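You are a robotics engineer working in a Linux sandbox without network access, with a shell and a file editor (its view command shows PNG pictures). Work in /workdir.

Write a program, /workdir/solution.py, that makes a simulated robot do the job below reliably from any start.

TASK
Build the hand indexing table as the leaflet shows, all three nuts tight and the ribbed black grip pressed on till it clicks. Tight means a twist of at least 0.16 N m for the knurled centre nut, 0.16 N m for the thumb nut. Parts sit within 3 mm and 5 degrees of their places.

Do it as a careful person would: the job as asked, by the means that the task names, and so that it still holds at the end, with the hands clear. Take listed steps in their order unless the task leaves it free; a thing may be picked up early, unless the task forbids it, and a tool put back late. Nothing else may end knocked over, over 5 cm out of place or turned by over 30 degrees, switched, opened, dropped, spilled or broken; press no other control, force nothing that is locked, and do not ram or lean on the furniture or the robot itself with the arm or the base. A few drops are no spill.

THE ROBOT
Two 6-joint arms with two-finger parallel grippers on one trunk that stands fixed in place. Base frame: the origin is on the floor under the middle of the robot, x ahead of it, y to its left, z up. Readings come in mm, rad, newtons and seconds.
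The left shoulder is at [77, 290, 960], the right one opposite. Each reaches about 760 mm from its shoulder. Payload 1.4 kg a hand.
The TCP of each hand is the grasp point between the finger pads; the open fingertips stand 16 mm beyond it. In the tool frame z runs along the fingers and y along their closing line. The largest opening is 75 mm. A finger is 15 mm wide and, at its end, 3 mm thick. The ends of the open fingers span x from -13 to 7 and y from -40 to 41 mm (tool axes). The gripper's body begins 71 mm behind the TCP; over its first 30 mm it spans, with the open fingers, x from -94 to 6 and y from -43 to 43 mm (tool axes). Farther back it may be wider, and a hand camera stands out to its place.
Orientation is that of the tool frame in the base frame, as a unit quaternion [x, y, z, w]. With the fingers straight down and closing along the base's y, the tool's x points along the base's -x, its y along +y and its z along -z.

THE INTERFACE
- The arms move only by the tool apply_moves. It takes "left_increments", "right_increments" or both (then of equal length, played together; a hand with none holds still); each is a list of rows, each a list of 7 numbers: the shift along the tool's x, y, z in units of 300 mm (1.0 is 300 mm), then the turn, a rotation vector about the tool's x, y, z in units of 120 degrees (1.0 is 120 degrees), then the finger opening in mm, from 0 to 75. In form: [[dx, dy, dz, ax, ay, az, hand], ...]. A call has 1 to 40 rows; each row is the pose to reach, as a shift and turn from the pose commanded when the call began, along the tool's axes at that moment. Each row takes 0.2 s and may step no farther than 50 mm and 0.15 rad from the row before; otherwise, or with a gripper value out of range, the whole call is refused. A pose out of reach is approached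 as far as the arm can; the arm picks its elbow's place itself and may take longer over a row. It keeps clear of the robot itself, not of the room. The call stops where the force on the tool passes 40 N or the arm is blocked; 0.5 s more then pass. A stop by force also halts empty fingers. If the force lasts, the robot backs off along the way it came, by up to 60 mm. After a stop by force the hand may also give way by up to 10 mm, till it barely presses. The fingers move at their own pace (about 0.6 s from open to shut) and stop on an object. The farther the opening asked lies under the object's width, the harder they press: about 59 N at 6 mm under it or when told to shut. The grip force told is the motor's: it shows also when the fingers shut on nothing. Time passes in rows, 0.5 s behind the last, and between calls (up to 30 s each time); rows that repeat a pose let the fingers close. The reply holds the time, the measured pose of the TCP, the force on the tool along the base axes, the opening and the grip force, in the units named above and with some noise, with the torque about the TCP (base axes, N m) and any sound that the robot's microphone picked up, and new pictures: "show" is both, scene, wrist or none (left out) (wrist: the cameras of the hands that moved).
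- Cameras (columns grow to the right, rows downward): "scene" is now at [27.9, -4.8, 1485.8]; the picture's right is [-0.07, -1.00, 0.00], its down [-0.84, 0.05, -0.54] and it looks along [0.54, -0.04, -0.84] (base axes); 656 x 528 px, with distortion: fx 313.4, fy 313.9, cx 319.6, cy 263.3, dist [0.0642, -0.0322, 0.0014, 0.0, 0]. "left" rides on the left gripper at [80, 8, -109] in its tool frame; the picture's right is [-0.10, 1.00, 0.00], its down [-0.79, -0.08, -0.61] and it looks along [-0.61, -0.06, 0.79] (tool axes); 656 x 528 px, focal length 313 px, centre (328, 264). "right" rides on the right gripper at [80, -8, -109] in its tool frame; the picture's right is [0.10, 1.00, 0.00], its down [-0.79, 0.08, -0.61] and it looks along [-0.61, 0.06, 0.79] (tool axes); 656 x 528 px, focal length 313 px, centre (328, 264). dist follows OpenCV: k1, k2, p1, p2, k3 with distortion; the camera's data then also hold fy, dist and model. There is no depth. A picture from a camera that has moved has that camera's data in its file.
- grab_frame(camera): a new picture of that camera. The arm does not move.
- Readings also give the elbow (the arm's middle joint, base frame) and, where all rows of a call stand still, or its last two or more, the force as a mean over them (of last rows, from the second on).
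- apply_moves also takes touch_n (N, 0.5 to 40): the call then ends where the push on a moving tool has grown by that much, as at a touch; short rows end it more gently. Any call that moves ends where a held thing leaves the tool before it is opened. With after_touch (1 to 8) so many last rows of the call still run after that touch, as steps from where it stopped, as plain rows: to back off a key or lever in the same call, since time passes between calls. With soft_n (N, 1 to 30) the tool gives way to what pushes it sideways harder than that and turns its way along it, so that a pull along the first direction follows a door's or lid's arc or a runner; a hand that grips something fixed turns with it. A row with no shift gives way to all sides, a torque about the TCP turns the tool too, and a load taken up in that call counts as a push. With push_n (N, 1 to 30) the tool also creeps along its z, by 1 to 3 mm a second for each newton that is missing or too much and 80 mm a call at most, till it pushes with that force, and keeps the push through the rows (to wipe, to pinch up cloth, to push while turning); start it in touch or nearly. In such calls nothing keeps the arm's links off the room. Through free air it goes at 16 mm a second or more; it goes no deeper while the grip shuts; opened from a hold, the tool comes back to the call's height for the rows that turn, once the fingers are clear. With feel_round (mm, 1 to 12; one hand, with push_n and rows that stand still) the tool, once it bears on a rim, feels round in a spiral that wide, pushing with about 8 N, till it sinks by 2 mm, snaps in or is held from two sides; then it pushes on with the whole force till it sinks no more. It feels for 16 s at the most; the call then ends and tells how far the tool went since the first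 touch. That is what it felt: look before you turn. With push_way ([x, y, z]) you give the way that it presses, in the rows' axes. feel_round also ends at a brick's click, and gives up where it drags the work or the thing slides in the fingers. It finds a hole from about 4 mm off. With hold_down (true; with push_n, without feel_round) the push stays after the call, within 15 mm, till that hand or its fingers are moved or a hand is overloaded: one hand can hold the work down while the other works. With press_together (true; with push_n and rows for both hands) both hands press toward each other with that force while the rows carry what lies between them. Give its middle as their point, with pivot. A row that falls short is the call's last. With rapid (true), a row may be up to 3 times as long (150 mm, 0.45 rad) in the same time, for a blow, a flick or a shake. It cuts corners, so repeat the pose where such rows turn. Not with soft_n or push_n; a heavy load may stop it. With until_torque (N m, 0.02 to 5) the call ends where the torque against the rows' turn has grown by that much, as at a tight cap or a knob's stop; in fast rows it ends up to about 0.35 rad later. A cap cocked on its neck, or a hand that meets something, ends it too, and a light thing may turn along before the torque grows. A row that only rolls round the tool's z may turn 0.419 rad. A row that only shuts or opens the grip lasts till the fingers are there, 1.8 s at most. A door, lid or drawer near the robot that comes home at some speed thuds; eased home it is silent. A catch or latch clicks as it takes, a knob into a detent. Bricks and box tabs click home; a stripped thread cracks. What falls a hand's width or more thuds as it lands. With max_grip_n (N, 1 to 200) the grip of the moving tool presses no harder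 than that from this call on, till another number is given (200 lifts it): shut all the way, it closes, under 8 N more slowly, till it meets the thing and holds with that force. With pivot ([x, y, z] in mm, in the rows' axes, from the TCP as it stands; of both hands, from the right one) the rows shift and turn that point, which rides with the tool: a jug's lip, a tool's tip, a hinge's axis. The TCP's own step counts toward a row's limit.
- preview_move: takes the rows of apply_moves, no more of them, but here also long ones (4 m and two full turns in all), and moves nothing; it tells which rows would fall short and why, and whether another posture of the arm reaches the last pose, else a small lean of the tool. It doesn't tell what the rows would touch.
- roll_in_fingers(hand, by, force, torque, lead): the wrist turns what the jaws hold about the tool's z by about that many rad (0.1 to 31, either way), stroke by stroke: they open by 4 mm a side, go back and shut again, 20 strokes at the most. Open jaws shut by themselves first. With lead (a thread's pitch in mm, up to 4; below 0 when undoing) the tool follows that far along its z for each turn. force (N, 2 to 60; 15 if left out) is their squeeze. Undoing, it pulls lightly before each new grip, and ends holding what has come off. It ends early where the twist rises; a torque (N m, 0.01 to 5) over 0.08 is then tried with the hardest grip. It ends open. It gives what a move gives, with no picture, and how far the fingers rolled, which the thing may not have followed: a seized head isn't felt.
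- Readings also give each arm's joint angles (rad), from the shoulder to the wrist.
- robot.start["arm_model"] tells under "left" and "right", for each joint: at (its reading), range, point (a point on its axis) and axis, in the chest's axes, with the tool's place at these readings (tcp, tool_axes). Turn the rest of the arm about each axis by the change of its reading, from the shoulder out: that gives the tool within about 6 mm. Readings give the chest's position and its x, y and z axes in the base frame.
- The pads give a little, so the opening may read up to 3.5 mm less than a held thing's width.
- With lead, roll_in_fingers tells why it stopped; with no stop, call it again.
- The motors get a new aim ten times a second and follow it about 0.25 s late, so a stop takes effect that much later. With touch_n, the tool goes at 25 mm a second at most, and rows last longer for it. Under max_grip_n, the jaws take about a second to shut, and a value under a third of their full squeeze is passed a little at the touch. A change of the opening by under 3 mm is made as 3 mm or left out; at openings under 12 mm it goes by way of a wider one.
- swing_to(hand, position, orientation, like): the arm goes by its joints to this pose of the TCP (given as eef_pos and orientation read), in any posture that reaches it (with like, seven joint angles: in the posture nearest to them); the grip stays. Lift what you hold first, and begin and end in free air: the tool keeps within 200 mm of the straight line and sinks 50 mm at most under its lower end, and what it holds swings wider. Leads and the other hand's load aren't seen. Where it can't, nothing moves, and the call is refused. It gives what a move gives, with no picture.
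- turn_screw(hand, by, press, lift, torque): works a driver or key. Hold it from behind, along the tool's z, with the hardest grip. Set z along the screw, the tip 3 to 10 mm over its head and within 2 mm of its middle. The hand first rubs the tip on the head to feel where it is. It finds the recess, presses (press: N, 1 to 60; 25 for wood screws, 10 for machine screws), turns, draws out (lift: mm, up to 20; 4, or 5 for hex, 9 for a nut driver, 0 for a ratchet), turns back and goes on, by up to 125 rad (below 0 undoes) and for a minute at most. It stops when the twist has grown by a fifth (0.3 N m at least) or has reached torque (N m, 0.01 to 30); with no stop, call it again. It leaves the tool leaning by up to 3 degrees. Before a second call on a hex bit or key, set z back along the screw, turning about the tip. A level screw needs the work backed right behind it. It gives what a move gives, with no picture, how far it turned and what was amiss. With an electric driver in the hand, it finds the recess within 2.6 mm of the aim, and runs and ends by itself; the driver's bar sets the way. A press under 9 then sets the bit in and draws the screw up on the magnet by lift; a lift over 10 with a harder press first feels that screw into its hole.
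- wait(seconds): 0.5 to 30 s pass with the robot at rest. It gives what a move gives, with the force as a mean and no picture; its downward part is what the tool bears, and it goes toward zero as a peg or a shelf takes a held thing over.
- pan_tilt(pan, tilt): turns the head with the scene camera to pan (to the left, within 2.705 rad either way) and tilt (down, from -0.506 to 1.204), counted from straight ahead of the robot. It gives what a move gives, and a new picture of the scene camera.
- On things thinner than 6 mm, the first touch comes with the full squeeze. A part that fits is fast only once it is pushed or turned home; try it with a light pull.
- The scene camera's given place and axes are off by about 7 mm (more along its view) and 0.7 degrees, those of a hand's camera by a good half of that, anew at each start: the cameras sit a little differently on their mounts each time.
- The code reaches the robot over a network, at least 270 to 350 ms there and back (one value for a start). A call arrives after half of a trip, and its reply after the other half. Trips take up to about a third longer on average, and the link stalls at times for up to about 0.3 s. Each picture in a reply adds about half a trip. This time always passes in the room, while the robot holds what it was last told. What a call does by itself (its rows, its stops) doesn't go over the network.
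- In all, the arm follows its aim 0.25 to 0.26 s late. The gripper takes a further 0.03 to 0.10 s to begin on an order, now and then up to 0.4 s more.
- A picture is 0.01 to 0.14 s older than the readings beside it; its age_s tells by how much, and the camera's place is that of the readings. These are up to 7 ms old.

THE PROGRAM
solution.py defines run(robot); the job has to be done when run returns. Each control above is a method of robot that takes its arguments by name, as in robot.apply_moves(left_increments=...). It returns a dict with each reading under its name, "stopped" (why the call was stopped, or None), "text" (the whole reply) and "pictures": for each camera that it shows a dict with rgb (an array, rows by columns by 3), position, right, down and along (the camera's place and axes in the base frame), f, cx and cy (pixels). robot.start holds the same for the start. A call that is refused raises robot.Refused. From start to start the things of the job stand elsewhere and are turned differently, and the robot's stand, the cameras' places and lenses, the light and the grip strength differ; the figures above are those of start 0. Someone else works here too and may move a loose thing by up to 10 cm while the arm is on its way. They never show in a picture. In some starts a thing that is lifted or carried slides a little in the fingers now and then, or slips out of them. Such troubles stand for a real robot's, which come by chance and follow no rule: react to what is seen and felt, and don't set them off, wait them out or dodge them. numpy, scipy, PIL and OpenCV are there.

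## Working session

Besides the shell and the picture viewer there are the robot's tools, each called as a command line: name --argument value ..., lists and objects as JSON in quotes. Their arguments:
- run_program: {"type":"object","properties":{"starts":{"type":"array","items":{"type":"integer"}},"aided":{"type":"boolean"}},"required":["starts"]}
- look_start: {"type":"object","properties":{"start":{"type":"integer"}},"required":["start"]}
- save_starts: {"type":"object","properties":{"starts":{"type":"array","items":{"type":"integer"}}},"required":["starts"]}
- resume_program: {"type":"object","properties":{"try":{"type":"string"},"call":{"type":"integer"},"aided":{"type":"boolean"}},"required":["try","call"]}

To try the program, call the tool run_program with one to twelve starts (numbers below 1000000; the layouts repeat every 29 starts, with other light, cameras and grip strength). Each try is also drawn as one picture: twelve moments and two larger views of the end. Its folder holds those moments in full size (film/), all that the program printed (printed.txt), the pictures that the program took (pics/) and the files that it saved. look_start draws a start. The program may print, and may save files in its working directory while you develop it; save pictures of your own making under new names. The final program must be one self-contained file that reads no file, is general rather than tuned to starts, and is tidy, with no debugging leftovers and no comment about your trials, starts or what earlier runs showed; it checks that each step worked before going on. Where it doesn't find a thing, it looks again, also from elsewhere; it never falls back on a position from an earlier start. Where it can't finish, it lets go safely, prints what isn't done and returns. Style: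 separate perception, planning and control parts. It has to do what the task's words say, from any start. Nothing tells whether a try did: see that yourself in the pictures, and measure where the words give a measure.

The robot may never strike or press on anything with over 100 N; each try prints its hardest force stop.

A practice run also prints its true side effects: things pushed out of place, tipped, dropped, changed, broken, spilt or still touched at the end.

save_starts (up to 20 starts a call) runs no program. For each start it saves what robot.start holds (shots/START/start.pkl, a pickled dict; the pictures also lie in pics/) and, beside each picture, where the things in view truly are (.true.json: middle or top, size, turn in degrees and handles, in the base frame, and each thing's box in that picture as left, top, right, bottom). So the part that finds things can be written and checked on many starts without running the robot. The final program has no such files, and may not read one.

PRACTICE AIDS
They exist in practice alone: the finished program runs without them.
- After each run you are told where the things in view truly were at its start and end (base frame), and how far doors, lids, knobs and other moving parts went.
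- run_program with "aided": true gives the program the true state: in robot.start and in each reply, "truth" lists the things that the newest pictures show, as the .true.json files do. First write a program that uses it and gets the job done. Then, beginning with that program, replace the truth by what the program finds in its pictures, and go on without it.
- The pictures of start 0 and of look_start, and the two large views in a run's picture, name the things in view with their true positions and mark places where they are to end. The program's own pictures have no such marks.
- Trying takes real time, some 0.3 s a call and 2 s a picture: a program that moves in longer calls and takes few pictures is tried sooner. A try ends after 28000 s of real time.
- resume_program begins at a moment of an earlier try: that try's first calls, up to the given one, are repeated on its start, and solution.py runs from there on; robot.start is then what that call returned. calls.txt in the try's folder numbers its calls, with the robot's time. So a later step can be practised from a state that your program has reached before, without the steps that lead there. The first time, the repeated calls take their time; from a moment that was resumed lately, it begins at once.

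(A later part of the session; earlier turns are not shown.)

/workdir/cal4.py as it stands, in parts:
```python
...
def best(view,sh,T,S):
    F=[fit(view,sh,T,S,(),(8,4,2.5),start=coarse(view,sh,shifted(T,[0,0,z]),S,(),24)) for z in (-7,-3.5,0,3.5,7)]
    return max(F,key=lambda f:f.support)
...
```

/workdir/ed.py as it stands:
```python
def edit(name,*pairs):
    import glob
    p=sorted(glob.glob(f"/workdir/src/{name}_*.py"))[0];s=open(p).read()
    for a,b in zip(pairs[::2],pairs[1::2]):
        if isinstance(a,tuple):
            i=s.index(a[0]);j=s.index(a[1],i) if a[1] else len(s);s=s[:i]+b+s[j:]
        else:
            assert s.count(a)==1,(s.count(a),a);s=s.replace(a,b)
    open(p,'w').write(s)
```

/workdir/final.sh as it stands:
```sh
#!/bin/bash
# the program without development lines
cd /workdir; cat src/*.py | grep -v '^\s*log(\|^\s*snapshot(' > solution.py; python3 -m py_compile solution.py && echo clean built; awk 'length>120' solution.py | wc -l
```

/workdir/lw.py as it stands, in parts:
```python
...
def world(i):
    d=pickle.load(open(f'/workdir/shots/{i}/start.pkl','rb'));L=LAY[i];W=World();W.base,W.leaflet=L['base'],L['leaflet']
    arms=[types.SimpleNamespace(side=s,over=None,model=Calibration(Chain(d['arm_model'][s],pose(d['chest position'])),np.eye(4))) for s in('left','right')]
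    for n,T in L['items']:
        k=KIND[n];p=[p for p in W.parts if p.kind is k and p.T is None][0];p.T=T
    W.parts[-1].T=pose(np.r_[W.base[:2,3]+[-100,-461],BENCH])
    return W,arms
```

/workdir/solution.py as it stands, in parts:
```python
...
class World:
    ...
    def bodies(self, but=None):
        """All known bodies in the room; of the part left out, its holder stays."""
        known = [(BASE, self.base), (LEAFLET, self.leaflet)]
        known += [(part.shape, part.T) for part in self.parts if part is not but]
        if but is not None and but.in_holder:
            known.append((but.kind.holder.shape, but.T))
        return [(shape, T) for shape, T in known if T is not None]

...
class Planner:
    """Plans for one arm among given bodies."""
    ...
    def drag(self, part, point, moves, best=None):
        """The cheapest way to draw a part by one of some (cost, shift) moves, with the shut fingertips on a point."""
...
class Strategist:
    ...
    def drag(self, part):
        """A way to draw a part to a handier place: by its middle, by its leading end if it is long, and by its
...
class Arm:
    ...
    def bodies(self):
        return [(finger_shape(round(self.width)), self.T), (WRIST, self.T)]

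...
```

```bash
cd /workdir && python3 - <<'E'
from ed import edit
edit('g','''        """A way to draw a part to a handier place: by its middle, by its leading end if it is long, and by its
        trailing side if it is tall."""''','''        """A way to draw a part to a handier place: by its middle, or by its leading end if it is long. A tall one
        tips easily, so it is drawn by its trailing side and only a short way at a time."""''',
'''            return Planner(best.arm, self.world.bodies(part)).drag(part, trailing, [(0, best.by)]) or best
''','''            short = best.by * min(1, 40 / np.linalg.norm(best.by))
            return Planner(best.arm, self.world.bodies(part)).drag(part, trailing, [(0, short)]) or best
''')
E
./final.sh; sed -n 1,490p solution.py
```

```text
clean built
0
from collections import Counter, namedtuple
from contextlib import contextmanager, suppress
from copy import copy
from dataclasses import dataclass, field
from functools import cached_property, lru_cache
from itertools import compress, islice, product

import cv2
import numpy as np
from scipy.spatial import ConvexHull
from scipy.spatial.transform import Rotation

DEG = np.pi / 180
X, Y, Z = np.eye(3)


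# ======================================================================================
# Geometry: poses are 4 x 4 matrices in mm; a twist is [shift, rotation vector]
# ======================================================================================

def unit(v):
    return v / np.maximum(np.linalg.norm(v, axis=-1, keepdims=True), 1e-12)


def rot(vector):
    vector = np.asarray(vector, float)
    return Rotation.from_rotvec(vector.reshape(-1, 3)).as_matrix().reshape(vector.shape + (3,))


def rotvec(R):
    return Rotation.from_matrix(R).as_rotvec()


def pose(p=(0, 0, 0), R=None):
    T = np.eye(4)
    T[:3, 3] = p
    if R is not None:
        T[:3, :3] = R
    return T


def flat(x, y, z, yaw=0.0):
    return pose((x, y, z), rot(Z * yaw))


def inv(T):
    return pose(-T[:3, :3].T @ T[:3, 3], T[:3, :3].T)


def carry(T, points):
    return np.asarray(points, float) @ T[:3, :3].T + T[:3, 3]


def shifted(T, by):
    return pose(by) @ T


def from_twist(twist):
    return pose(twist[:3], rot(twist[3:]))


def to_twist(T):
    return np.r_[T[:3, 3], rotvec(T[:3, :3])]


def heading(T):
    return np.arctan2(T[1, 0], T[0, 0])


def wrap(angle, period=2 * np.pi):
    return (angle + period / 2) % period - period / 2


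def spin(axis, angle, point=(0, 0, 0)):
    """The motion that turns about an axis through a point; angle may be an array."""
    R = rot(np.multiply.outer(angle, axis))
    T = np.tile(np.eye(4), R.shape[:-2] + (1, 1))
    T[..., :3, :3], T[..., :3, 3] = R, point - R @ np.asarray(point, float)
    return T


def angle_about(axis, a, b):
    """The turn about an axis that brings direction a nearest to b; all may be arrays."""
    return np.arctan2((axis * np.cross(a, b)).sum(-1), (a * b).sum(-1) - (axis * a).sum(-1) * (axis * b).sum(-1))


def apart(A, B):
    """The distance and the angle between two poses."""
    twist = to_twist(inv(A) @ B)
    return np.linalg.norm(twist[:3]), np.linalg.norm(twist[3:])


class Solid:
    """A convex body given by its corners, with its faces and points along its edges."""

    def __init__(self, corners, colour, sharp=25 * DEG, spacing=1.2):
        self.corners, self.colour = np.asarray(corners, float), colour
        hull = ConvexHull(self.corners)
        self.planes = np.unique(hull.equations.round(5), axis=0)
        rows = []
        for face, (triangle, neighbours) in enumerate(zip(hull.simplices, hull.neighbors)):
            for k, other in enumerate(neighbours):
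                n1, n2 = hull.equations[face, :3], hull.equations[other, :3]
                if other < face or n1 @ n2 > 0.99999:
                    continue
                a, b = self.corners[np.delete(triangle, k)]
                count = max(1, round(np.linalg.norm(b - a) / spacing))
                for s in (np.arange(count) + 0.5) / count:
                    rows.append(np.r_[a + s * (b - a), unit(b - a), n1, n2, n1 @ n2 < np.cos(sharp)])
        self.edges = np.array(rows)


def ring(radius, count=None):
    count = count or int(np.clip(4 * round(radius * 0.7), 16, 64))
    angles = (np.arange(count) + 0.5) * 2 * np.pi / count
    return radius / np.cos(np.pi / count) ** 0.8 * np.c_[np.cos(angles), np.sin(angles)]


def box(xs, ys, zs, colour):
    return Solid([(x, y, z) for x in xs for y in ys for z in zs], colour)


def rod(radius, span, colour, at=(0, 0), axis=2):
    """A cylinder along a coordinate axis; at gives its other two coordinates."""
    return Solid(np.vstack([np.insert(ring(radius) + at, axis, end, axis=1) for end in span]), colour)


def hole(radius, centre, normal):
    """The rim of a round opening, as edge points."""
    normal = np.asarray(normal, float)
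    u = unit(np.cross(normal, X if abs(normal[0]) < 0.9 else Y))
    spokes = unit(ring(radius, int(max(16, 5 * radius))) @ np.array([u, np.cross(normal, u)]))
    normals = np.tile(normal, (len(spokes), 1))
    return np.c_[centre + radius * spokes, np.cross(normal, spokes), normals, normals, np.ones(len(spokes))]


def line(a, b, normal, spacing=1.2):
    """A straight edge drawn on a face, as edge points."""
    a, b = np.asarray(a, float), np.asarray(b, float)
    count = max(1, round(np.linalg.norm(b - a) / spacing))
    return np.array([np.r_[a + s * (b - a), unit(b - a), normal, normal, 1] for s in (np.arange(count) + 0.5) / count])


class Shape:
    """A rigid thing made of convex solids; marks are further edges, plain solids show none."""

    def __init__(self, solids, marks=(), plain=()):
        self.edged, self.marks, self.plain, self.solids = solids, marks, plain, [*solids, *plain]
        self.planes = np.vstack([s.planes for s in self.solids])
        self.starts = np.cumsum([0] + [len(s.planes) for s in self.solids[:-1]])
        self.corners = np.vstack([s.corners for s in self.solids])
        self.colours = np.array([s.colour for s in self.solids])
        edges = np.vstack([s.edges for s in solids] + list(marks) + [np.zeros((0, 13))])
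        p, n1, n2 = edges[:, :3], edges[:, 6:9], edges[:, 9:12]
        a, b, c = (self.distance(p + 0.05 * d) < 0 for d in (n1 - n2, n2 - n1, n1 + n2))
        seam = (edges[:, 12] > 0) & (np.abs((n1 * n2).sum(1)) < 0.9) & (a.astype(int) + b + c != 0)
        seam &= ~(c & (a != b))
        self.edges = edges[~seam & (self.distance(p) > -0.15)]

    @cached_property
    def probes(self):
        """Points all over the shape's edges, about 3 mm apart."""
        points = np.vstack([self.corners] + [s.edges[:, :3] for s in self.solids])
        return points[np.unique((points / 3).round(), axis=0, return_index=True)[1]]

    @cached_property
    def bounds(self):
        return self.corners.min(0), self.corners.max(0)

    @cached_property
    def middle(self):
        return np.mean(self.bounds, axis=0)

    @cached_property
    def size(self):
        return np.ptp(self.corners, axis=0)

    def distance(self, points):
        """About how far points lie outside the shape; negative inside."""
        heights = points @ self.planes[:, :3].T + self.planes[:, 3]
        return np.maximum.reduceat(heights, self.starts, axis=1).min(1)

    def cast(self, origin, rays):
        """For each ray the multiple of it at which it enters the shape, and the solid hit."""
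        slope = (rays @ self.planes[:, :3].T).astype(np.float32)
        slope[slope == 0] = 1e-9
        t = -(self.planes[:, :3] @ origin + self.planes[:, 3]).astype(np.float32) / slope
        enter = np.maximum.reduceat(np.where(slope < 0, t, -np.inf), self.starts, axis=1)
        leave = np.minimum.reduceat(np.where(slope > 0, t, np.inf), self.starts, axis=1)
        enter = np.where((enter < leave) & (enter > 0), enter, np.inf)
        return enter.min(1), enter.argmin(1)


def gap(a, place_a, b, place_b, enough=15.0):
    """About how far two shapes are apart, up to enough; negative where they overlap."""
    result = enough
    for shape, other, T in ((a, b, inv(place_a) @ place_b), (b, a, inv(place_b) @ place_a)):
        (low, high), hull = shape.bounds, carry(T, other.corners)
        if (hull.min(0) > high + enough).any() or (hull.max(0) < low - enough).any():
            return enough
        points = carry(T, other.probes)
        points = points[((points > low - result) & (points < high + result)).all(1)]
        result = shape.distance(points).min(initial=result)
    return result


# ======================================================================================
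# Models: each part's axes are those it has in the finished table. The table's own frame
# has its origin on the bench under the spindle, x away from the robot and z up.
# ======================================================================================

BENCH = 740.0
WORM_X, WORM_Z, PEDESTAL_Y, PIN_SPACING = -43.6, 36.6, 44.0, 17.0


def lathe(profile, colour, at=(0, 0), axis=2, sharp=25 * DEG):
    """A convex turned body from (radius, place along the axis) pairs."""
    count = len(ring(profile[0][0]))
    return Solid(np.vstack([np.insert(ring(r, count) + at, axis, h, axis=1) for r, h in profile]), colour, sharp)


def base_shape():
    def outline(inset, z):
        return [(x + (10 - inset) * np.cos(a), y + (10 - inset) * np.sin(a), z)
                for k, (x, y) in enumerate([(46, 50), (-70, 50), (-70, -50), (46, -50)])
                for a in (90 * k + np.arange(0, 91, 15)) * DEG]

    solids = [Solid(outline(0, 0) + outline(0, 12.5) + outline(1.5, 14), "grey"),
              rod(7.9, (14, 84.5), "light"), rod(3.9, (84.5, 93), "light")]
    for s in (1, -1):
        across = (s * PEDESTAL_Y - 6.9, s * PEDESTAL_Y + 6.9)
        solids += [lathe([(4.75, 14), (4.75, 14.5), (2.8, 16.3)], "dark", at, sharp=55 * DEG)
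                   for at in ((43, s * 47), (-69, s * 18))]
        solids += [box((WORM_X + t * 10.4, WORM_X + t * 23.9), across, (14, 36.6), "grey") for t in (1, -1)]
        solids += [box((WORM_X - 10.4, WORM_X + 10.4), across, (14, 23.3), "grey"),
                   rod(2.85, (36.6, 45.8), "light", (WORM_X + PIN_SPACING, s * PEDESTAL_Y)),
                   rod(2.9, (36.6, 58.1), "light", (WORM_X - PIN_SPACING, s * PEDESTAL_Y))]
    return Shape(solids)


def bearing_shape():
    return Shape([rod(23.8, (12.2, 17), "steel"), rod(23.8, (0, 4.8), "steel")],
                 [hole(8.1, 17 * Z, Z), hole(8.1, 0 * Z, -Z)], [rod(21.3, (4.8, 12.2), "dark")])


def wheel_shape():
    return Shape([rod(33.6, (0, 11.8), "brass"), rod(17.8, (11.8, 30), "brass")],
                 [hole(8.1, 30 * Z, Z), hole(8.1, 0 * Z, -Z)])


def plate_shape():
    marks = [hole(8.3, 26 * Z, Z), hole(8.3, 0 * Z, -Z)]
    for k in range(4):
        slot = carry(flat(0, 0, 12, k * np.pi / 2), [(45, 3.75, 0), (24, 3.75, 0), (24, -3.75, 0), (45, -3.75, 0)])
        marks += [line(a, b, Z) for a, b in zip(slot, slot[1:])]
    return Shape([rod(47.55, (0, 12), "steel"), rod(17.8, (12, 26), "steel")], marks)


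def nut_shape(radius, collar, bore, colour):
    return Shape([rod(radius, (3.4, 14), colour), rod(collar, (0, 3.4), colour)],
                 [hole(bore, 14 * Z, Z), hole(bore, 0 * Z, -Z)])


def arch(radius, centre, side, up):
    """The half of a hole's rim that lies up (1) or down (-1) from its centre, on a face towards side * y."""
    rim = hole(radius, np.array(centre), side * Y)
    rim[:, 9:12] = -up * Z
    return rim[(rim[:, 2] - centre[2]) * up > 0]


def shell_shape():
    solids, marks = [], []
    for s in (1, -1):
        solids += [box((s * 6, s * 10.2), (-7.5, 7.5), (3.2, 16), "brass")]
        solids += [box((s * 6, s * 13.05), (t * 7.5, t * 11.25), (0, 16), "brass") for t in (1, -1)]
        marks += [arch(6, (0, s * 11.25, 16), s, -1), line((-6, s * 11.25, 0), (6, s * 11.25, 0), s * Y)]
    return Shape(solids, marks, [box((-6, 6), (-11.25, 11.25), (3.2, 10), "brass")])


def clamp_shape():
    legs = [box((s * 6, s * 23.95), (-6.9, 6.9), (0, 6), "red") for s in (1, -1)]
    holes = [hole(3.15, np.array([s * PIN_SPACING, 0, z]), n) for s in (1, -1) for z, n in ((15.4, Z), (0, -Z))]
    shape = Shape([box((-23.95, 23.95), (-6.9, 6.9), (6, 15.4), "red")] + legs, holes)
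    notch = (np.abs(shape.edges[:, 0]) < 6.1) & (np.abs(shape.edges[:, 2] - 3.1) < 3)
    shape.edges = np.vstack([shape.edges[~notch]] + [arch(6, (0, s * 6.9, 0), s, 1) for s in (1, -1)])
    return shape


def worm_shape():
    """The thread's outline is too jagged to serve as an edge."""
    spans = ((5.95, (-61, 55.8)), (4.9, (-74.6, -61)), (8.9, (-31.4, -26.9)), (8.9, (26.9, 31.4)))
    thread = rod(10.7, (-17.8, 17.8), "steel", axis=1)
    return Shape([rod(r, span, "steel", axis=1) for r, span in spans], plain=[thread])


def cradle_solids():
    posts = [box((s * 6.5, s * 15.9), (t * 39.9, t * 47.9), (-16.3, 2.4), "light") for s in (1, -1) for t in (1, -1)]
    return [box((-20, 20), (-56, 56), (-16.7, -16.3), "light")] + posts


def grip_shape():
    return Shape([lathe([(20, 11), (20, -8.6), (18.4, -10.2)], "dark", axis=1)],
                 [hole(4.4, 11 * Y, Y), hole(12.5, -10.2 * Y, -Y)], [rod(12.3, (-10.25, -9), "steel", axis=1)])


def stand_solids():
    rails = [box((s * 13.6, s * 18.7), (-17.8, 17.8), (-20.6, -16.1), "light") for s in (1, -1)]
    return [box((-26, 26), (-20, 20), (-21, -20.6), "light")] + rails


def gear_shape():
    return Shape([rod(26, (0, 18), "orange")], [hole(5.5, 18 * Z, Z)])


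def leaflet_shape():
    """A leaning card; its top edge hardly shows against the wall."""
    side = [(0, 0), (193, 0), (134, 265)]
    shape = Shape([Solid([(x, y, z) for x, z in side for y in (-210, 210)], "light", spacing=6)])
    shape.edges = shape.edges[shape.edges[:, 2] < 200]
    return shape


@lru_cache(maxsize=None)
def finger_shape(opening):
    """The two fingers at a whole number of millimetres apart, in the tool's frame."""
    # z, x at the camera's side, x at the back, y inside, y outside
    sections = [(15.5, 6, -6.5, 0, 2.8), (-5, 6, -24, 0.3, 6.5), (-11, 6, -30, 0.5, 7.6), (-50, 7, -78, 2.5, 24),
                (-64, 7, -94, 3, 25.5)]
    return Shape([], plain=[
        Solid([(x, s * (y + opening / 2), c[0]) for c in pair for x in c[1:3] for y in c[3:]], "dark", spacing=3)
        for s in (1, -1) for pair in zip(sections, sections[1:])])


def wrist_shape():
    """The gripper's body, the wrist behind it, and the camera on its stalk."""
    boxes = [((-94, 9), (-46, 46), (-101, -61)), ((-84, -4), (-42, 42), (-215, -101)),
             ((-4, 80), (-14, 14), (-140, -108)), ((66, 106), (-28, 28), (-142, -100))]
    return Shape([], plain=[Solid([(x, y, z) for x in xs for y in ys for z in zs], "dark", spacing=4)
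                            for xs, ys, zs in boxes])


@lru_cache(maxsize=None)
def hand_marks(opening):
    """The edges of the hand that its own camera sees."""
    lines = [([(5.44, -0.69, 15), (6.33, 2.36, 15), (5.84, 7.48, -11.3), (6.3, 23.6, -51.2)], X),
             ([(5.44, -0.69, 15), (8.86, 2.55, -50)], X),
             ([(-5.89, -0.08, 15), (-23.57, 0.31, -5), (-39.59, 1.63, -22)], -Y)]
    marks = [hole(1.08, np.array([2.13, y, -80.0]), -Z) for y in (-19.94, 0, 19.94)] * 3
    for flip in ([1, 1, 1], [1, -1, 1]):
        for points, normal in lines:
            points = (points + Y * opening / 2) * flip
            marks += [line(a, b, normal * flip) for a, b in zip(points, points[1:])]
    return Shape([], marks, [box((-84, -4), (-42, 42), (-215, -150), "dark")])


BASE, LEAFLET, WRIST = base_shape(), leaflet_shape(), wrist_shape()
PALM = Shape([], plain=WRIST.solids[:2])
LEAFLET_FOOT = Shape([Solid([(x, y, z) for x, z in ((0, 0), (25, 0), (25, 50)) for y in (-210, 210)], "light")])
PLATFORM = Shape([], plain=[Solid([(x, y, z) for x in (-100, 173) for y in (-420, 420) for z in (700, 915)], "dark",
                                  spacing=8)])


# ======================================================================================
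# Perception I: one picture. Colours tell roughly where a thing is, edges tell exactly.
# A "body" is a pair of a shape and its pose; here poses are in the camera's frame.
# ======================================================================================

COLOURS = ["bench", "light", "steel", "grey", "dark", "red", "brass", "orange"]
Fit = namedtuple("Fit", "T cov support count")


def ramp(value, low, high):
    return np.clip((value - low) / (high - low), 0, 1)


def root(cov):
    values, vectors = np.linalg.eigh(cov)
    return vectors * np.sqrt(np.maximum(values, 1e-12))


class View:
    """A picture without distortion; T is the pose of its camera."""

    def __init__(self, picture):
        self.rgb, self.f = picture["rgb"], picture["f"]
        self.centre = np.array([picture["cx"], picture["cy"]]) - 0.5
        if picture.get("dist") is not None:
            given, ideal = (np.array([[self.f, 0, self.centre[0]], [0, fy, self.centre[1]], [0, 0, 1]])
                            for fy in (picture.get("fy", self.f), self.f))
            self.rgb = cv2.undistort(self.rgb, given, np.asarray(picture["dist"], float), None, ideal)
        axes = np.c_[picture["right"], picture["down"], picture["along"]]
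        self.T = pose(picture["position"], Rotation.from_matrix(axes).as_matrix())
        self.size = np.array(self.rgb.shape[1::-1])
        self.image = cv2.GaussianBlur(np.sqrt(self.rgb.astype(np.float32) / 255 + 0.02), (0, 0), 0.6)

    def project(self, points):
        return points[..., :2] / np.maximum(points[..., 2:], 1) * self.f + self.centre

    def rays(self, pixels):
        return np.concatenate([(pixels - self.centre) / self.f, np.ones(pixels.shape[:-1] + (1,))], -1)

    def shows(self, pixels, border=3):
        return ((pixels > border) & (pixels < self.size - 1 - border)).all(-1)

    @staticmethod
    def sample(image, pixels):
        pixels = pixels.astype(np.float32)
        return cv2.remap(image, pixels[..., 0], pixels[..., 1], cv2.INTER_LINEAR, borderMode=cv2.BORDER_REPLICATE)

    @cached_property
    def colours(self):
        """How well each pixel suits each of COLOURS, judged against the green bench near it."""
        r, g, b = cv2.split(np.log(cv2.GaussianBlur(self.rgb.astype(np.float32), (0, 0), 0.6) + 8))
        tones = np.dstack([r - g, b - g, g])
        blown = ramp(np.minimum(r, g), np.log(240), np.log(255))
        lit = (g > min(np.log(50), np.median(g))) & (blown == 0)
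        green = lit & (r - g < np.percentile((r - g)[lit], 2) + 0.09)
        sums = cv2.GaussianBlur(np.dstack([tones, np.ones_like(g)]) * green[..., None], (0, 0), 25)
        bench = (sums[..., :3] + 0.02 * np.median(tones[green], axis=0)) / (sums[..., 3:] + 0.02)
        redness, blueness, brightness = cv2.split((tones - bench).astype(np.float32))
        red = ramp(redness + 0.6 * blueness, 0.33, 0.48)
        warm = ramp(-blueness, 0.1, 0.25) * (1 - red)
        orange = ramp(redness - 0.75 + 0.58 * np.exp(1.4 * blueness), -0.04, 0.04)
        clipped = ramp(r, np.log(240), np.log(255))
        black = ramp(-brightness, 0.55, 0.85) * (1 - red)
        ungreen = np.maximum(ramp(redness, 0.06, 0.15), blown)
        neutral = ungreen * (1 - warm) * (1 - red)
        light = neutral * ramp(brightness, -0.3, -0.05)
        dark = np.maximum(neutral * (0.45 + 0.55 * ramp(-brightness, 0.1, 0.35)), black)  # black may glare grey
        glint = neutral * ramp(brightness, 0.15, 0.4)
        other = np.maximum.reduce([ungreen, warm, black])
        return np.dstack([1 - other, light, np.maximum(light, 0.4 * other * (1 - warm) * (1 - red)),
                          neutral * (0.5 + 0.5 * ramp(blueness, 0.08, 0.18)), dark, red,
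                          np.maximum(warm * (1 - 0.5 * orange), 0.5 * glint),
                          np.maximum(warm * (0.5 + 0.5 * np.maximum(orange, 0.8 * clipped)), 0.5 * glint)])

    @cached_property
    def edge_directions(self):
        """The picture's gradient directions, as doubled angles so that both polarities count."""
        image = cv2.GaussianBlur(self.image, (0, 0), 1.0)
        gx, gy = cv2.Sobel(image, -1, 1, 0) / 8, cv2.Sobel(image, -1, 0, 1) / 8
        xx, xy, yy = (gx * gx).sum(2), (gx * gy).sum(2), (gy * gy).sum(2)
        return cv2.GaussianBlur(np.dstack([xx - yy, 2 * xy]) / (xx + yy + 0.02 ** 2)[..., None], (0, 0), 1.2)

    def cover(self, bodies, grow=2):
        """The pixels that the bodies take up."""
        mask = np.zeros(self.rgb.shape[:2], np.uint8)
        for shape, T in bodies:
            for solid in shape.solids:
                points = carry(T, solid.corners)
                if points[:, 2].max() > 20:
                    points[:, 2] = np.maximum(points[:, 2], 5)
                    cv2.fillConvexPoly(mask, cv2.convexHull(self.project(points).round().astype(np.int32)), 1)
        return cv2.dilate(mask, np.ones((2 * grow + 1,) * 2, np.uint8)) > 0

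    def backdrop(self, bodies):
        """For each pixel how far off the nearest body is, and how well its colour, or else the bench's, shows there."""
        depth, explained = np.full(self.rgb.shape[:2], np.inf), self.colours[..., 0].copy()
        for shape, T in bodies:
            back, colours = inv(T), np.array([COLOURS.index(colour) for colour in shape.colours])
            for pixels in np.array_split(np.argwhere(self.cover([(shape, T)], 0)), 30):
                distance, solid = shape.cast(back[:3, 3], self.rays(pixels[:, ::-1]) @ back[:3, :3].T)
                nearer = distance < depth[tuple(pixels.T)]
                v, u = pixels[nearer].T
                depth[v, u] = distance[nearer]
                explained[v, u] = 1 if shape is LEAFLET else self.colours[v, u, colours[solid[nearer]]]
        return depth, explained


def template(view, shape, T):
    """Points on a body with the colour each should show, and points of the bench round it."""
    outline = view.project(carry(T, shape.corners))
    step = max(0.7, np.sqrt(cv2.contourArea(cv2.convexHull(outline.astype(np.float32))) / 130),
               np.sqrt(np.prod(np.ptp(outline, axis=0)) / 1200))
    blur = round(1.6 / step)
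    low, high = outline.min(0) - (blur + 2.5) * step, outline.max(0) + (blur + 3) * step
    pixels = np.stack(np.meshgrid(*(np.arange(a, b, step) for a, b in zip(low, high))), -1)
    rays, back = view.rays(pixels).reshape(-1, 3), inv(T)
    depth, solid = shape.cast(back[:3, 3], rays @ back[:3, :3].T)
    inside = np.isfinite(depth)
    away = cv2.distanceTransform((~inside).reshape(pixels.shape[:2]).astype(np.uint8), cv2.DIST_L2, 3).ravel()
    keep = inside | ((away > blur + 0.5) & (away < blur + 2.5))
    colour = np.where(inside, np.array([COLOURS.index(c) for c in shape.colours])[solid], 0)
    return (rays * np.where(inside, depth, T[2, 3])[:, None])[keep], colour[keep]


def likeness(view, points, colour, hidden, enough=0.7):
    """How well a template, laid at each of several places, suits the picture: 0 to 1. It counts less where not
    enough of it is in view."""
    pixels = view.project(points)
```

```bash
cd /workdir && sed -n 490,900p solution.py
```

```text
    pixels = view.project(points)
    u, v = np.moveaxis(np.clip(pixels.round(), 0, view.size - 1).astype(int), -1, 0)
    seen = view.shows(pixels) & ~hidden[v, u]
    suits = view.colours[v, u, colour] * seen
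    body, bench = colour > 0, colour == 0
    share = seen[..., body].sum(-1) / max(1, body.sum())
    within = suits[..., body].sum(-1) / (seen[..., body].sum(-1) + 1)
    around = (suits[..., bench].sum(-1) + 3) / (seen[..., bench].sum(-1) + 5)
    return within * around * ramp(share, 0.1, enough) * (0.8 + 0.2 * share)


def contrast(view, shape, T, others):
    """How much better a body explains the colours where it would show than the others or the bench do: -1 to 1."""
    (points, colour), (depth, explained) = template(view, shape, T), view.backdrop(others)
    pixels = view.project(points)
    u, v = np.clip(pixels.round(), 0, view.size - 1).astype(int).T
    seen = (colour > 0) & view.shows(pixels) & (depth[v, u] > points[:, 2] - 1)
    return (view.colours[v, u, colour] - explained[v, u]) @ seen / (seen.sum() + 1)


def search(view, shape, rest, turns, low, high, hidden, count=4):
    """The best (likeness, pose in the room) of a shape that lies as in rest, within a rectangle."""
    corners = carry(rest, shape.corners)
    extent, middle = np.ptp(corners, axis=0), (corners.min(0) + corners.max(0)) / 2
    step = np.clip(extent[:2].min() / 7, 2.5, 8)
    yaws = np.linspace(*turns, 1 + int(np.ptp(turns) * extent[:2].max() / (3 * step)))
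    places = np.mgrid[low[0]:high[0]:step, low[1]:high[1]:step, 0:1].reshape(3, -1).T
    camera = inv(view.T)
    centres = carry(camera, places + middle * Z)
    pixels = view.project(centres)
    ahead = view.shows(pixels) & (centres[:, 2] > extent.max() / 2 + 30)
    places, pixels = places[ahead], pixels[ahead].astype(int)
    hint = view.colours[..., COLOURS.index(shape.colours[0])] * ~hidden
    window = int(np.clip(0.45 * extent[:2].min() * view.f / (view.T[2, 3] - BENCH), 7, 60))
    places = places[cv2.blur(hint, (window, window))[pixels[:, 1], pixels[:, 0]] > 0.2]
    scores, best_yaws = np.zeros(len(places)), np.zeros(len(places))
    cells = (places[:, :2] // 80) @ [1, 1000]
    for cell in np.unique(cells):
        group = np.flatnonzero(cells == cell)
        centre = places[group].mean(0)
        shifts = (places[group] - centre) @ camera[:3, :3].T
        for yaw in yaws:
            points, colour = template(view, shape, camera @ flat(*centre, yaw) @ pose(-middle * [1, 1, 0]) @ rest)
            score = likeness(view, points + shifts[:, None], colour, hidden)
            best_yaws[group] = np.where(score > scores[group], yaw, best_yaws[group])
            scores[group] = np.maximum(score, scores[group])
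            if score.max() < 0.1:
                break
    found = []
    while len(found) < count and scores.max(initial=0) > 0.15:
        k = scores.argmax()
        found.append((scores[k], flat(*places[k], best_yaws[k]) @ pose(-middle * [1, 1, 0]) @ rest))
        scores[np.linalg.norm(places - places[k], axis=1) < 0.6 * extent[:2].max()] = 0
    return found


def home_in(view, shape, guess, cov, hidden, count):
    """Some poses in which a body's colours suit the picture best, bred from a very uncertain guess."""
    random, spread = np.random.default_rng(0), root(cov)
    mean, scatter = np.zeros(6), 1.6 * np.eye(6)
    for _ in range(7):
        T = guess @ from_twist(spread @ mean)
        points, colour = template(view, shape, T)
        trials = mean + random.standard_normal((900, 6)) @ scatter.T
        twists = trials @ spread.T
        moved = carry(inv(T), points) @ rot(twists[:, 3:]).transpose(0, 2, 1) + twists[:, None, :3]
        score = likeness(view, carry(guess, moved), colour, hidden) - 0.003 * (trials ** 2).sum(1)
        best = trials[np.argsort(-score)[:60]]
        mean, scatter = best.mean(0), 1.15 * root(np.cov(best.T))
    return [guess @ from_twist(spread @ trial) for trial in (mean, *best[:count - 1])]


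def edge_normals(view, T, edges):
    along = unit(view.project(carry(T, edges[:, :3] + 0.05 * edges[:, 3:6])) - view.project(carry(T, edges[:, :3])))
    return np.c_[-along[:, 1], along[:, 0]]


def visible_edges(view, shape, T, others=()):
    """A body's creases and outlines that neither it nor the other bodies hide."""
    eye, edges = inv(T)[:3, 3], shape.edges
    a, b = ((edges[:, k:k + 3] * (eye - edges[:, :3])).sum(1) > 0 for k in (6, 9))
    edges = edges[(a != b) | (a & (edges[:, 12] > 0))]
    points = carry(T, edges[:, :3])
    keep = (points[:, 2] > 20) & view.shows(view.project(points))
    edges, points = edges[keep], points[keep]
    keep = shape.cast(eye, edges[:, :3] - eye)[0] > 1 - 1 / points[:, 2]
    edges, points = edges[keep], points[keep]
    pixels, normals, depth = view.project(points), edge_normals(view, T, edges), points[:, 2:]
    keep = np.ones(len(edges), bool)
    for other, place in others:
        back = inv(place)
        for side in (-2, 2):
            rays = (view.rays(pixels + side * normals) * depth) @ back[:3, :3].T
            keep &= other.cast(back[:3, 3], rays)[0] > 1 - 1.5 / depth[:, 0]
    return edges[keep]


def edge_candidates(view, pixels, normals, reach):
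    """Offsets and strengths of the four clearest picture edges across each model edge."""
    steps, along = np.arange(-reach - 1, reach + 1.01, 0.5), np.c_[normals[:, 1], -normals[:, 0]]
    at = pixels[:, None] + steps[:, None] * normals[:, None]
    a, b, c = (view.sample(view.image, at + k * along[:, None]) for k in (-1.2, 0, 1.2))
    mean = (a + b + c) / 3
    slope = np.linalg.norm(mean[:, 2:] - mean[:, :-2], axis=2)
    sideways = np.linalg.norm(a - c, axis=2)[:, 2:-2] / 2.4
    left, peak, right = slope[:, :-2], slope[:, 1:-1], slope[:, 2:]
    strength = (peak > left) * (peak >= right) * peak ** 4
    strength /= (peak ** 2 + 0.03 ** 2) * (peak ** 2 + 4 * sideways ** 2 + 1e-9)
    offset = steps[2:-2] + 0.25 * (left - right) / np.minimum(left - 2 * peak + right, -1e-6)
    best = np.argsort(-strength, axis=1)[:, :4]
    strength = np.take_along_axis(strength, best, 1)
    return np.where(strength > 0, np.take_along_axis(offset, best, 1), 0), strength


def edge_motion(view, T, edges, normals):
    """Pixels that each edge moves across itself for a twist of the body."""
    points = carry(T, edges[:, :3])
    gain = (np.c_[normals, -(normals * points[:, :2]).sum(1) / points[:, 2]] * view.f / points[:, 2:]) @ T[:3, :3]
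    return np.c_[gain, np.cross(edges[:, :3], gain)]


def slide(view, shape, T, cov, others, reach):
    """The pose moved to where its edges, slid over the picture by up to reach pixels, lie best."""
    edges = visible_edges(view, shape, T, others)
    if len(edges) < 8:
        return T
    edges = edges[::max(1, len(edges) // 250)]
    n, spread = edge_normals(view, T, edges), root(cov)
    shifts = np.mgrid[-reach:reach + 1:1.5, -reach:reach + 1:1.5].reshape(2, -1).T
    found = view.sample(view.edge_directions, view.project(carry(T, edges[:, :3]))[:, None] + shifts)
    agreement = found[..., 0] * (n[:, :1] ** 2 - n[:, 1:] ** 2) + found[..., 1] * 2 * n[:, :1] * n[:, 1:]
    J, weight = edge_motion(view, T, edges, n) @ spread, 10 / len(edges)
    wanted = n @ shifts[agreement.mean(0).argmax()]
    return T @ from_twist(spread @ np.linalg.solve(np.eye(6) + weight * J.T @ J, weight * J.T @ wanted))


def fit_edges(view, shape, guess, cov, others=(), reaches=(8, 4, 2.5), start=None):
    """The likeliest pose of a body, given a guess with the covariance of its twist."""
    spread = root(cov)
    u = np.zeros(6) if start is None else np.linalg.solve(spread, to_twist(inv(guess) @ start))
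    for reach in reaches:
        T = guess @ from_twist(spread @ u)
        edges = visible_edges(view, shape, T, others)
        if len(edges) < 12:
            return Fit(guess, cov, 0.0, 0)
        normals = edge_normals(view, T, edges)
        offset, strength = edge_candidates(view, view.project(carry(T, edges[:, :3])), normals, reach)
        J, change = edge_motion(view, T, edges, normals) @ spread, np.zeros(6)
        for sigma in np.geomspace(reach / 2, max(0.45, reach / 8), 10):
            weight = strength * np.exp(-0.5 * ((offset - (J @ change)[:, None]) / sigma) ** 2)
            weight /= (weight.sum(1, keepdims=True) + 0.25) * sigma ** 2 * (1 + len(edges) / 150)
            information = np.eye(6) + (J.T * weight.sum(1)) @ J
            change = np.linalg.solve(information, J.T @ (weight * offset).sum(1) - u)
        u = u + change
    support = (strength * np.exp(-0.5 * ((offset - (J @ change)[:, None]) / 0.6) ** 2)).max(1).mean()
    return Fit(guess @ from_twist(spread @ u), spread @ np.linalg.solve(information, spread.T), support, len(edges))


def locate(view, shape, guess, cov, others=(), reach=12):
    """fit_edges from the guess itself and from the best slide of it; the better of the two."""
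    starts = (None, slide(view, shape, guess, cov, others, reach))
    return max((fit_edges(view, shape, guess, cov, others, (6, 3.5, 2.5), start) for start in starts),
               key=lambda fit: fit.support)


# ======================================================================================
# Models: the kinds of part, how they may lie, how they may be held and where they go
# ======================================================================================

LEANS = np.arange(-20, 51, 5)


@dataclass(eq=False)
class Grasp:
    T: np.ndarray  # the tool's pose in the part's frame
    width: float
    cost: float


def leaning(lean):
    """The hand's orientation with the fingers down and leaning by so many degrees towards x, the camera behind."""
    return rot(-Y * lean * DEG) @ np.diag([-1.0, 1, -1])


def pinches(at, width, yaw=0, leans=LEANS, cost=0.0):
    """Grasps from above with the fingers' lowest point over at; with yaw 0 they close along y."""
    grasps = []
    for lean in leans:
        R, tip = leaning(lean), np.array([2, 0, 6.2 * np.sign(lean)]) * np.sin(lean * DEG)
        grasps.append(Grasp(flat(*at, yaw * DEG) @ pose(tip - 15.5 * R[:, 2], R), width, cost + (lean / 25) ** 2))
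    return grasps


def turns(axis, degrees):
    return spin(axis, np.arange(0, 360, degrees) * DEG)


def set_down(shape, R):
    """The pose in which a shape that is turned by R touches the bench, with its middle over the origin."""
    return pose([*-(R @ shape.middle)[:2], BENCH - (shape.corners @ R[2]).min()], R)


class Rest:
    """A way in which a part may lie on the bench: with a direction of its own pointing down."""

    def __init__(self, kind, down):
        self.kind, self.down = kind, down
        axis = X if down[2] else np.cross(down, -Z)
        R = rot(axis * np.arccos(-down[2]))
        self.T = pose((set_down(kind.shape, R)[2, 3] + kind.underside) * Z, R)
        self.same, self.alike = (some[some[:, :3, :3] @ down @ down > 0.999] for some in (kind.same, kind.alike))
        self.yaws = (0, 2 * np.pi / len(self.same) if len(self.same) <= 2 else 0)  # headings that look different

    @cached_property
    def grasps(self):
        """Plain grasps from above, deep and shallow ones."""
        corners = carry(self.T, self.kind.shape.corners)
        middle, size = carry(self.T, self.kind.shape.middle), np.ptp(corners, axis=0)
        return [Grasp(inv(self.T) @ grasp.T, width, grasp.cost)
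                for height, cost in ((3, 1.5), (max(size[2] - 9, 7), 2.5))
                for yaw, width in ((0, size[1]), (90, size[0])) if width < 55
                for grasp in pinches([*middle[:2], BENCH + height], width, yaw, cost=cost)]

    @cached_property
    def tippings(self):
        """Grasps in which the part can be tipped by a right angle towards its usual rest, with its pose after it."""
        shape, down, found = self.kind.shape, self.down, []
        others = [rest.down for rest in self.kind.rests[:2] if abs(rest.down @ down) < 0.01]
        for new_down in others[:1]:
            reaches = [n * min(((shape.corners - shape.middle) @ n).max() - 6.9, 5) for n in (down, new_down)]
            for before, after in ((-38, 46), (46, -38)):
                z = np.cos(before * DEG) * down + np.sin(abs(before) * DEG) * new_down
                x = np.sign(before) * unit(down - z * (z @ down))
                R = np.c_[x, np.cross(z, x), z]
                grasp = Grasp(pose(shape.middle + sum(reaches) - 15.5 * z, R), np.ptp(shape.corners @ R[:, 1]), 0)
                found.append((grasp, set_down(shape, leaning(after) @ R.T)))
        return found


@dataclass(eq=False)
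class Kind:
    name: str
    shape: Shape
    weight: float  # N
    seats: list = ()  # places in the table's frame; none for a thing that is no part of the table
    grasps: list = ()
    same: np.ndarray = field(default_factory=lambda: turns(Z, 180))  # the turns after which it is held the same way
    alike: np.ndarray = None  # the turns after which it may be fitted just as well
    entry: float = 0.0  # how far from its seat it first meets the table
    way: np.ndarray = field(default_factory=lambda: -Z)  # the direction in which it goes on
    falls: tuple = ()  # the directions that may point down after a fall; first one at right angles to -z
    underside: float = 0.0  # how far it reaches below its shape
    twists: tuple = (0,)  # degrees by which a rough look may mistake its heading
    crispness: float = 1.0  # how clearly its edges show on the bench
    squeeze: float = 0.0  # of a nut: the grip in N with which the fingers slip on it only when it is well tight
    holder: "Kind" = None  # what it lies in at first; both have the same frame

    def __post_init__(self):
        self.alike = self.same if self.alike is None else self.alike
        self.rests = [Rest(self, down) for down in (-Z, *self.falls)]
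        if self.holder:
            self.nested = Shape(self.shape.edged + self.holder.shape.edged, self.shape.marks, self.shape.plain)


def both_sides(x, z):
    return [pose((x, s * PEDESTAL_Y, z)) for s in (1, -1)]


GEAR = Kind("sample gear", gear_shape(), 1.0, same=turns(Z, 10))
CRADLE = Kind("worm's cradle", Shape(cradle_solids()), 0.4, same=turns(Z, 360), underside=3.3)
STAND = Kind("grip's stand", Shape(stand_solids()), 0.2, same=turns(Z, 360), underside=3)
BEARING = Kind("thrust bearing", bearing_shape(), 1.6, [pose(14 * Z)], pinches((0, 0, 4), 47),
               np.vstack([turns(Z, 10), turns(Z, 10) @ spin(X, np.pi, 8.5 * Z)]), entry=79, falls=(X,))
WHEEL = Kind("worm wheel", wheel_shape(), 4.2, [pose(31 * Z)], pinches((0, 0, 15.5), 35), turns(Z, 10),
             entry=62, falls=(Z,), crispness=0.8)
SHELL = Kind("half shell", shell_shape(), 0.3, both_sides(WORM_X, 20.7),
             pinches((0, 0, 3), 22.5) + pinches((0, 0, 3), 26, 90, cost=1), entry=16, falls=(X, Y, Z), twists=(0, 90))
WORM = Kind("worm shaft", worm_shape(), 1.9, [pose((WORM_X, 0, WORM_Z))],
            [g for yaw, cost in ((90, 1.5), (-90, 0)) for g in pinches((0, -68.6, -7), 10, yaw, LEANS[::2], cost)],
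            turns(Y, 7.5), entry=8, underside=-0.4, crispness=0.7, holder=CRADLE)
CLAMP = Kind("saddle clamp", clamp_shape(), 0.2, both_sides(WORM_X, 36.6),
             pinches((0, 0, 5), 48, 90) + pinches((-15, 0, 5), 14, cost=1) + pinches((15, 0, 5), 14, cost=1),
             entry=21.5, falls=(Y, Z, X))
THUMB_NUT = Kind("thumb nut", nut_shape(12.3, 7, 3.15, "dark"), 0.2, both_sides(WORM_X - PIN_SPACING, 53),
                 pinches((0, 0, 3.5), 24), turns(Z, 10), entry=5.2, falls=(X, Z), squeeze=38)
GRIP = Kind("hand grip", grip_shape(), 0.3, [pose((WORM_X, -72, WORM_Z))],
            [g for yaw in (90, -90) for g in pinches((0, -1, -8), 40, yaw, np.arange(-20, 41, 10))],
            turns(Y, 7.5), entry=14, way=Y, falls=(Y, -Y), holder=STAND)
PLATE = Kind("face plate", plate_shape(), 2.5, [pose(61 * Z)], pinches((0, 0, 14), 34.5), turns(Z, 10), turns(Z, 90),
             entry=32, falls=(Z,), twists=tuple(range(0, 90, 10)))
CENTRE_NUT = Kind("centre nut", nut_shape(15.85, 9, 4.15, "orange"), 0.3, [pose(87 * Z)], pinches((0, 0, 3.5), 31),
                  turns(Z, 10), entry=6, falls=(X, Z), squeeze=31)
STEPS = [BEARING, WHEEL, SHELL, WORM, CLAMP, THUMB_NUT, GRIP, PLATE, CENTRE_NUT]


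# ======================================================================================
# Perception II: where a hand truly is, given its joints. Pictures of known things
# correct the joints' readings, their sag, the shoulder's place and the camera's mount.
# ======================================================================================

class Chain:
    """An arm's kinematics: a turning foot, three parallel joints and a two-joint wrist."""

    def __init__(self, model, chest):
        active = np.any(model["axis"], axis=1)
        self.at, self.limits = np.array(model["at"])[active], np.array(model["range"])[active]
        self.points = carry(chest, np.array(model["point"])[active])
        self.axes = unit(np.array(model["axis"])[active] @ chest[:3, :3].T)
        self.tool = chest @ pose(model["tcp"], Rotation.from_matrix(np.transpose(model["tool_axes"])).as_matrix())
        self.wrist = self.points[5] + self.axes[5] * (self.axes[5] @ (self.points[4] - self.points[5]))
        self.crook = angle_about(self.axes[1], *np.diff(self.points[1:4], axis=0))

    def links(self, q):
        T, links = np.eye(4), []
        for k in range(6):
            T = T @ spin(self.axes[k], q[..., k] - self.at[k], self.points[k])
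            links.append(T)
        return links

    def forward(self, q):
        return self.links(q)[-1] @ self.tool

    def inverse(self, T, reached=False):
        """The joints for tool poses; NaN where the arm is too short, unless it is known to have reached them."""
        (foot, shoulder, elbow, pitch), (up, n, _, _, yaw, roll) = self.points[:4], self.axes
        motion = T @ inv(self.tool)
        first = angle_about(up, self.wrist - foot, (motion @ np.r_[self.wrist, 1])[..., :3] - foot)
        motion = spin(up, -first, foot) @ motion
        R, wrist = motion[..., :3, :3], (motion @ np.r_[self.wrist, 1])[..., :3]
        new_roll = R @ roll
        new_yaw = unit(np.cross(n, new_roll)) * np.sign(yaw @ np.cross(n, roll))
        total = angle_about(n, yaw, new_yaw)
        bend = rot(np.multiply.outer(total, n))
        fifth = angle_about(new_yaw, bend @ roll, new_roll)
        sixth = angle_about(new_roll, new_yaw, R @ yaw)
        reach = wrist - bend @ (self.wrist - pitch) - shoulder
        upper, fore = elbow - shoulder, pitch - elbow
        cosine = ((reach ** 2).sum(-1) - upper @ upper - fore @ fore) / (2 * np.sqrt((upper @ upper) * (fore @ fore)))
        third = np.arccos(np.clip(cosine, -1, 1)) - self.crook
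        second = angle_about(n, upper + rot(np.multiply.outer(third, n)) @ fore, reach)
        q = self.at + np.stack([first, second, third, total - second - third, fifth, sixth], -1)
        middle = self.limits.mean(1)
        return np.where(reached | (np.abs(cosine)[..., None] < 1), middle + wrap(q - middle), np.nan)

    def slack(self, q):
        """How far the tightest joint is from its limit, or the elbow from straight; negative out of reach."""
        limit = np.minimum(q - self.limits[:, 0], self.limits[:, 1] - q).min(-1)
        stretch = 3.4 * (1 - np.cos((q[..., 2] - self.at[2] + self.crook) / 2))
        return np.nan_to_num(np.minimum(limit, stretch), nan=-1)

    def torques(self, q, point, force, moment=(0, 0, 0)):
        """The joint torques in N m that go with a force at a point of the tool and a moment."""
        links = self.links(q)
        at = (links[5] @ self.tool @ np.r_[point, 1])[..., :3]
        return np.stack([((np.cross(at - (link @ np.r_[pivot, 1])[..., :3], force) / 1000 + moment)
                          * (link[..., :3, :3] @ axis)).sum(-1)
                         for link, pivot, axis in zip(links, self.points, self.axes)], -1)

    def wrist_load(self, q):
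        """The torque that the hand's weight puts on the two wrist joints."""
        return self.torques(q, [-44, 0, -90], -Z) * [0, 0, 0, 11, 7, 0]


class Calibration:
    """A Kalman filter over one arm's errors; drift takes up what the others don't explain."""

    MOUNT, OFFSET, SAG, FOOT, DRIFT = (slice(k, k + 6) for k in range(0, 30, 6))

    def __init__(self, chain, mount):
        self.chain, self.nominal_mount = chain, mount
        self.x, self.sigma = np.zeros(30), np.zeros(30)
        self.x[self.SAG] = np.array([0, 0, 0, 0.4, 0.9, 0]) * DEG
        self.sigma[self.MOUNT] = np.r_[3, 3, 4, np.full(3, 0.3 * DEG)]
        self.sigma[self.OFFSET] = np.array([1.5, 1, 1, 3, 3, 3]) * DEG
        self.sigma[self.SAG] = np.array([0, 0, 0, 0.25, 0.5, 0]) * DEG
        self.sigma[self.FOOT] = np.r_[20, 20, 6, np.array([1, 1, 2]) * DEG]
        self.sigma[self.DRIFT] = np.r_[0.9, 0.9, 0.6, np.full(3, 0.12 * DEG)]
        self.P, self.last = np.diag(self.sigma ** 2), chain.at

    def frame(self, x):
        foot = self.chain.points[0]
        return pose(foot + x[self.DRIFT][:3]) @ from_twist(x[self.FOOT]) @ pose(-foot)

    def joint_errors(self, q, x):
        return x[self.OFFSET] + x[self.SAG] * self.chain.wrist_load(q)

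    def tool(self, q, x=None):
        """The tool's true pose in the room at these joint readings."""
        x = self.x if x is None else x
        return self.frame(x) @ self.chain.forward(q + self.joint_errors(q, x)) @ pose(R=rot(x[self.DRIFT][3:]))

    def joints(self, T):
        """The joint readings at which the tool truly has these poses."""
        q = self.chain.inverse(inv(self.frame(self.x)) @ T @ pose(R=rot(-self.x[self.DRIFT][3:])))
        return q - self.joint_errors(np.nan_to_num(q) - self.x[self.OFFSET], self.x)

    def mount(self, x=None):
        return self.nominal_mount @ from_twist((self.x if x is None else x)[self.MOUNT])

    def camera(self, q, x=None):
        return self.tool(q, x) @ self.mount(x)

    def moved_to(self, q):
        keep = np.ones(30)
        keep[self.DRIFT] = 0.8 * np.exp(-np.abs(q - self.last).max() / (30 * DEG))
        self.x *= keep
        self.P = self.P * np.outer(keep, keep) + np.diag((1 - keep ** 2) * self.sigma ** 2)
        self.last = q

    def expect(self, seen, noise):
        """The pose seen(x) that a body should have before the camera, its covariance and gradient."""
```

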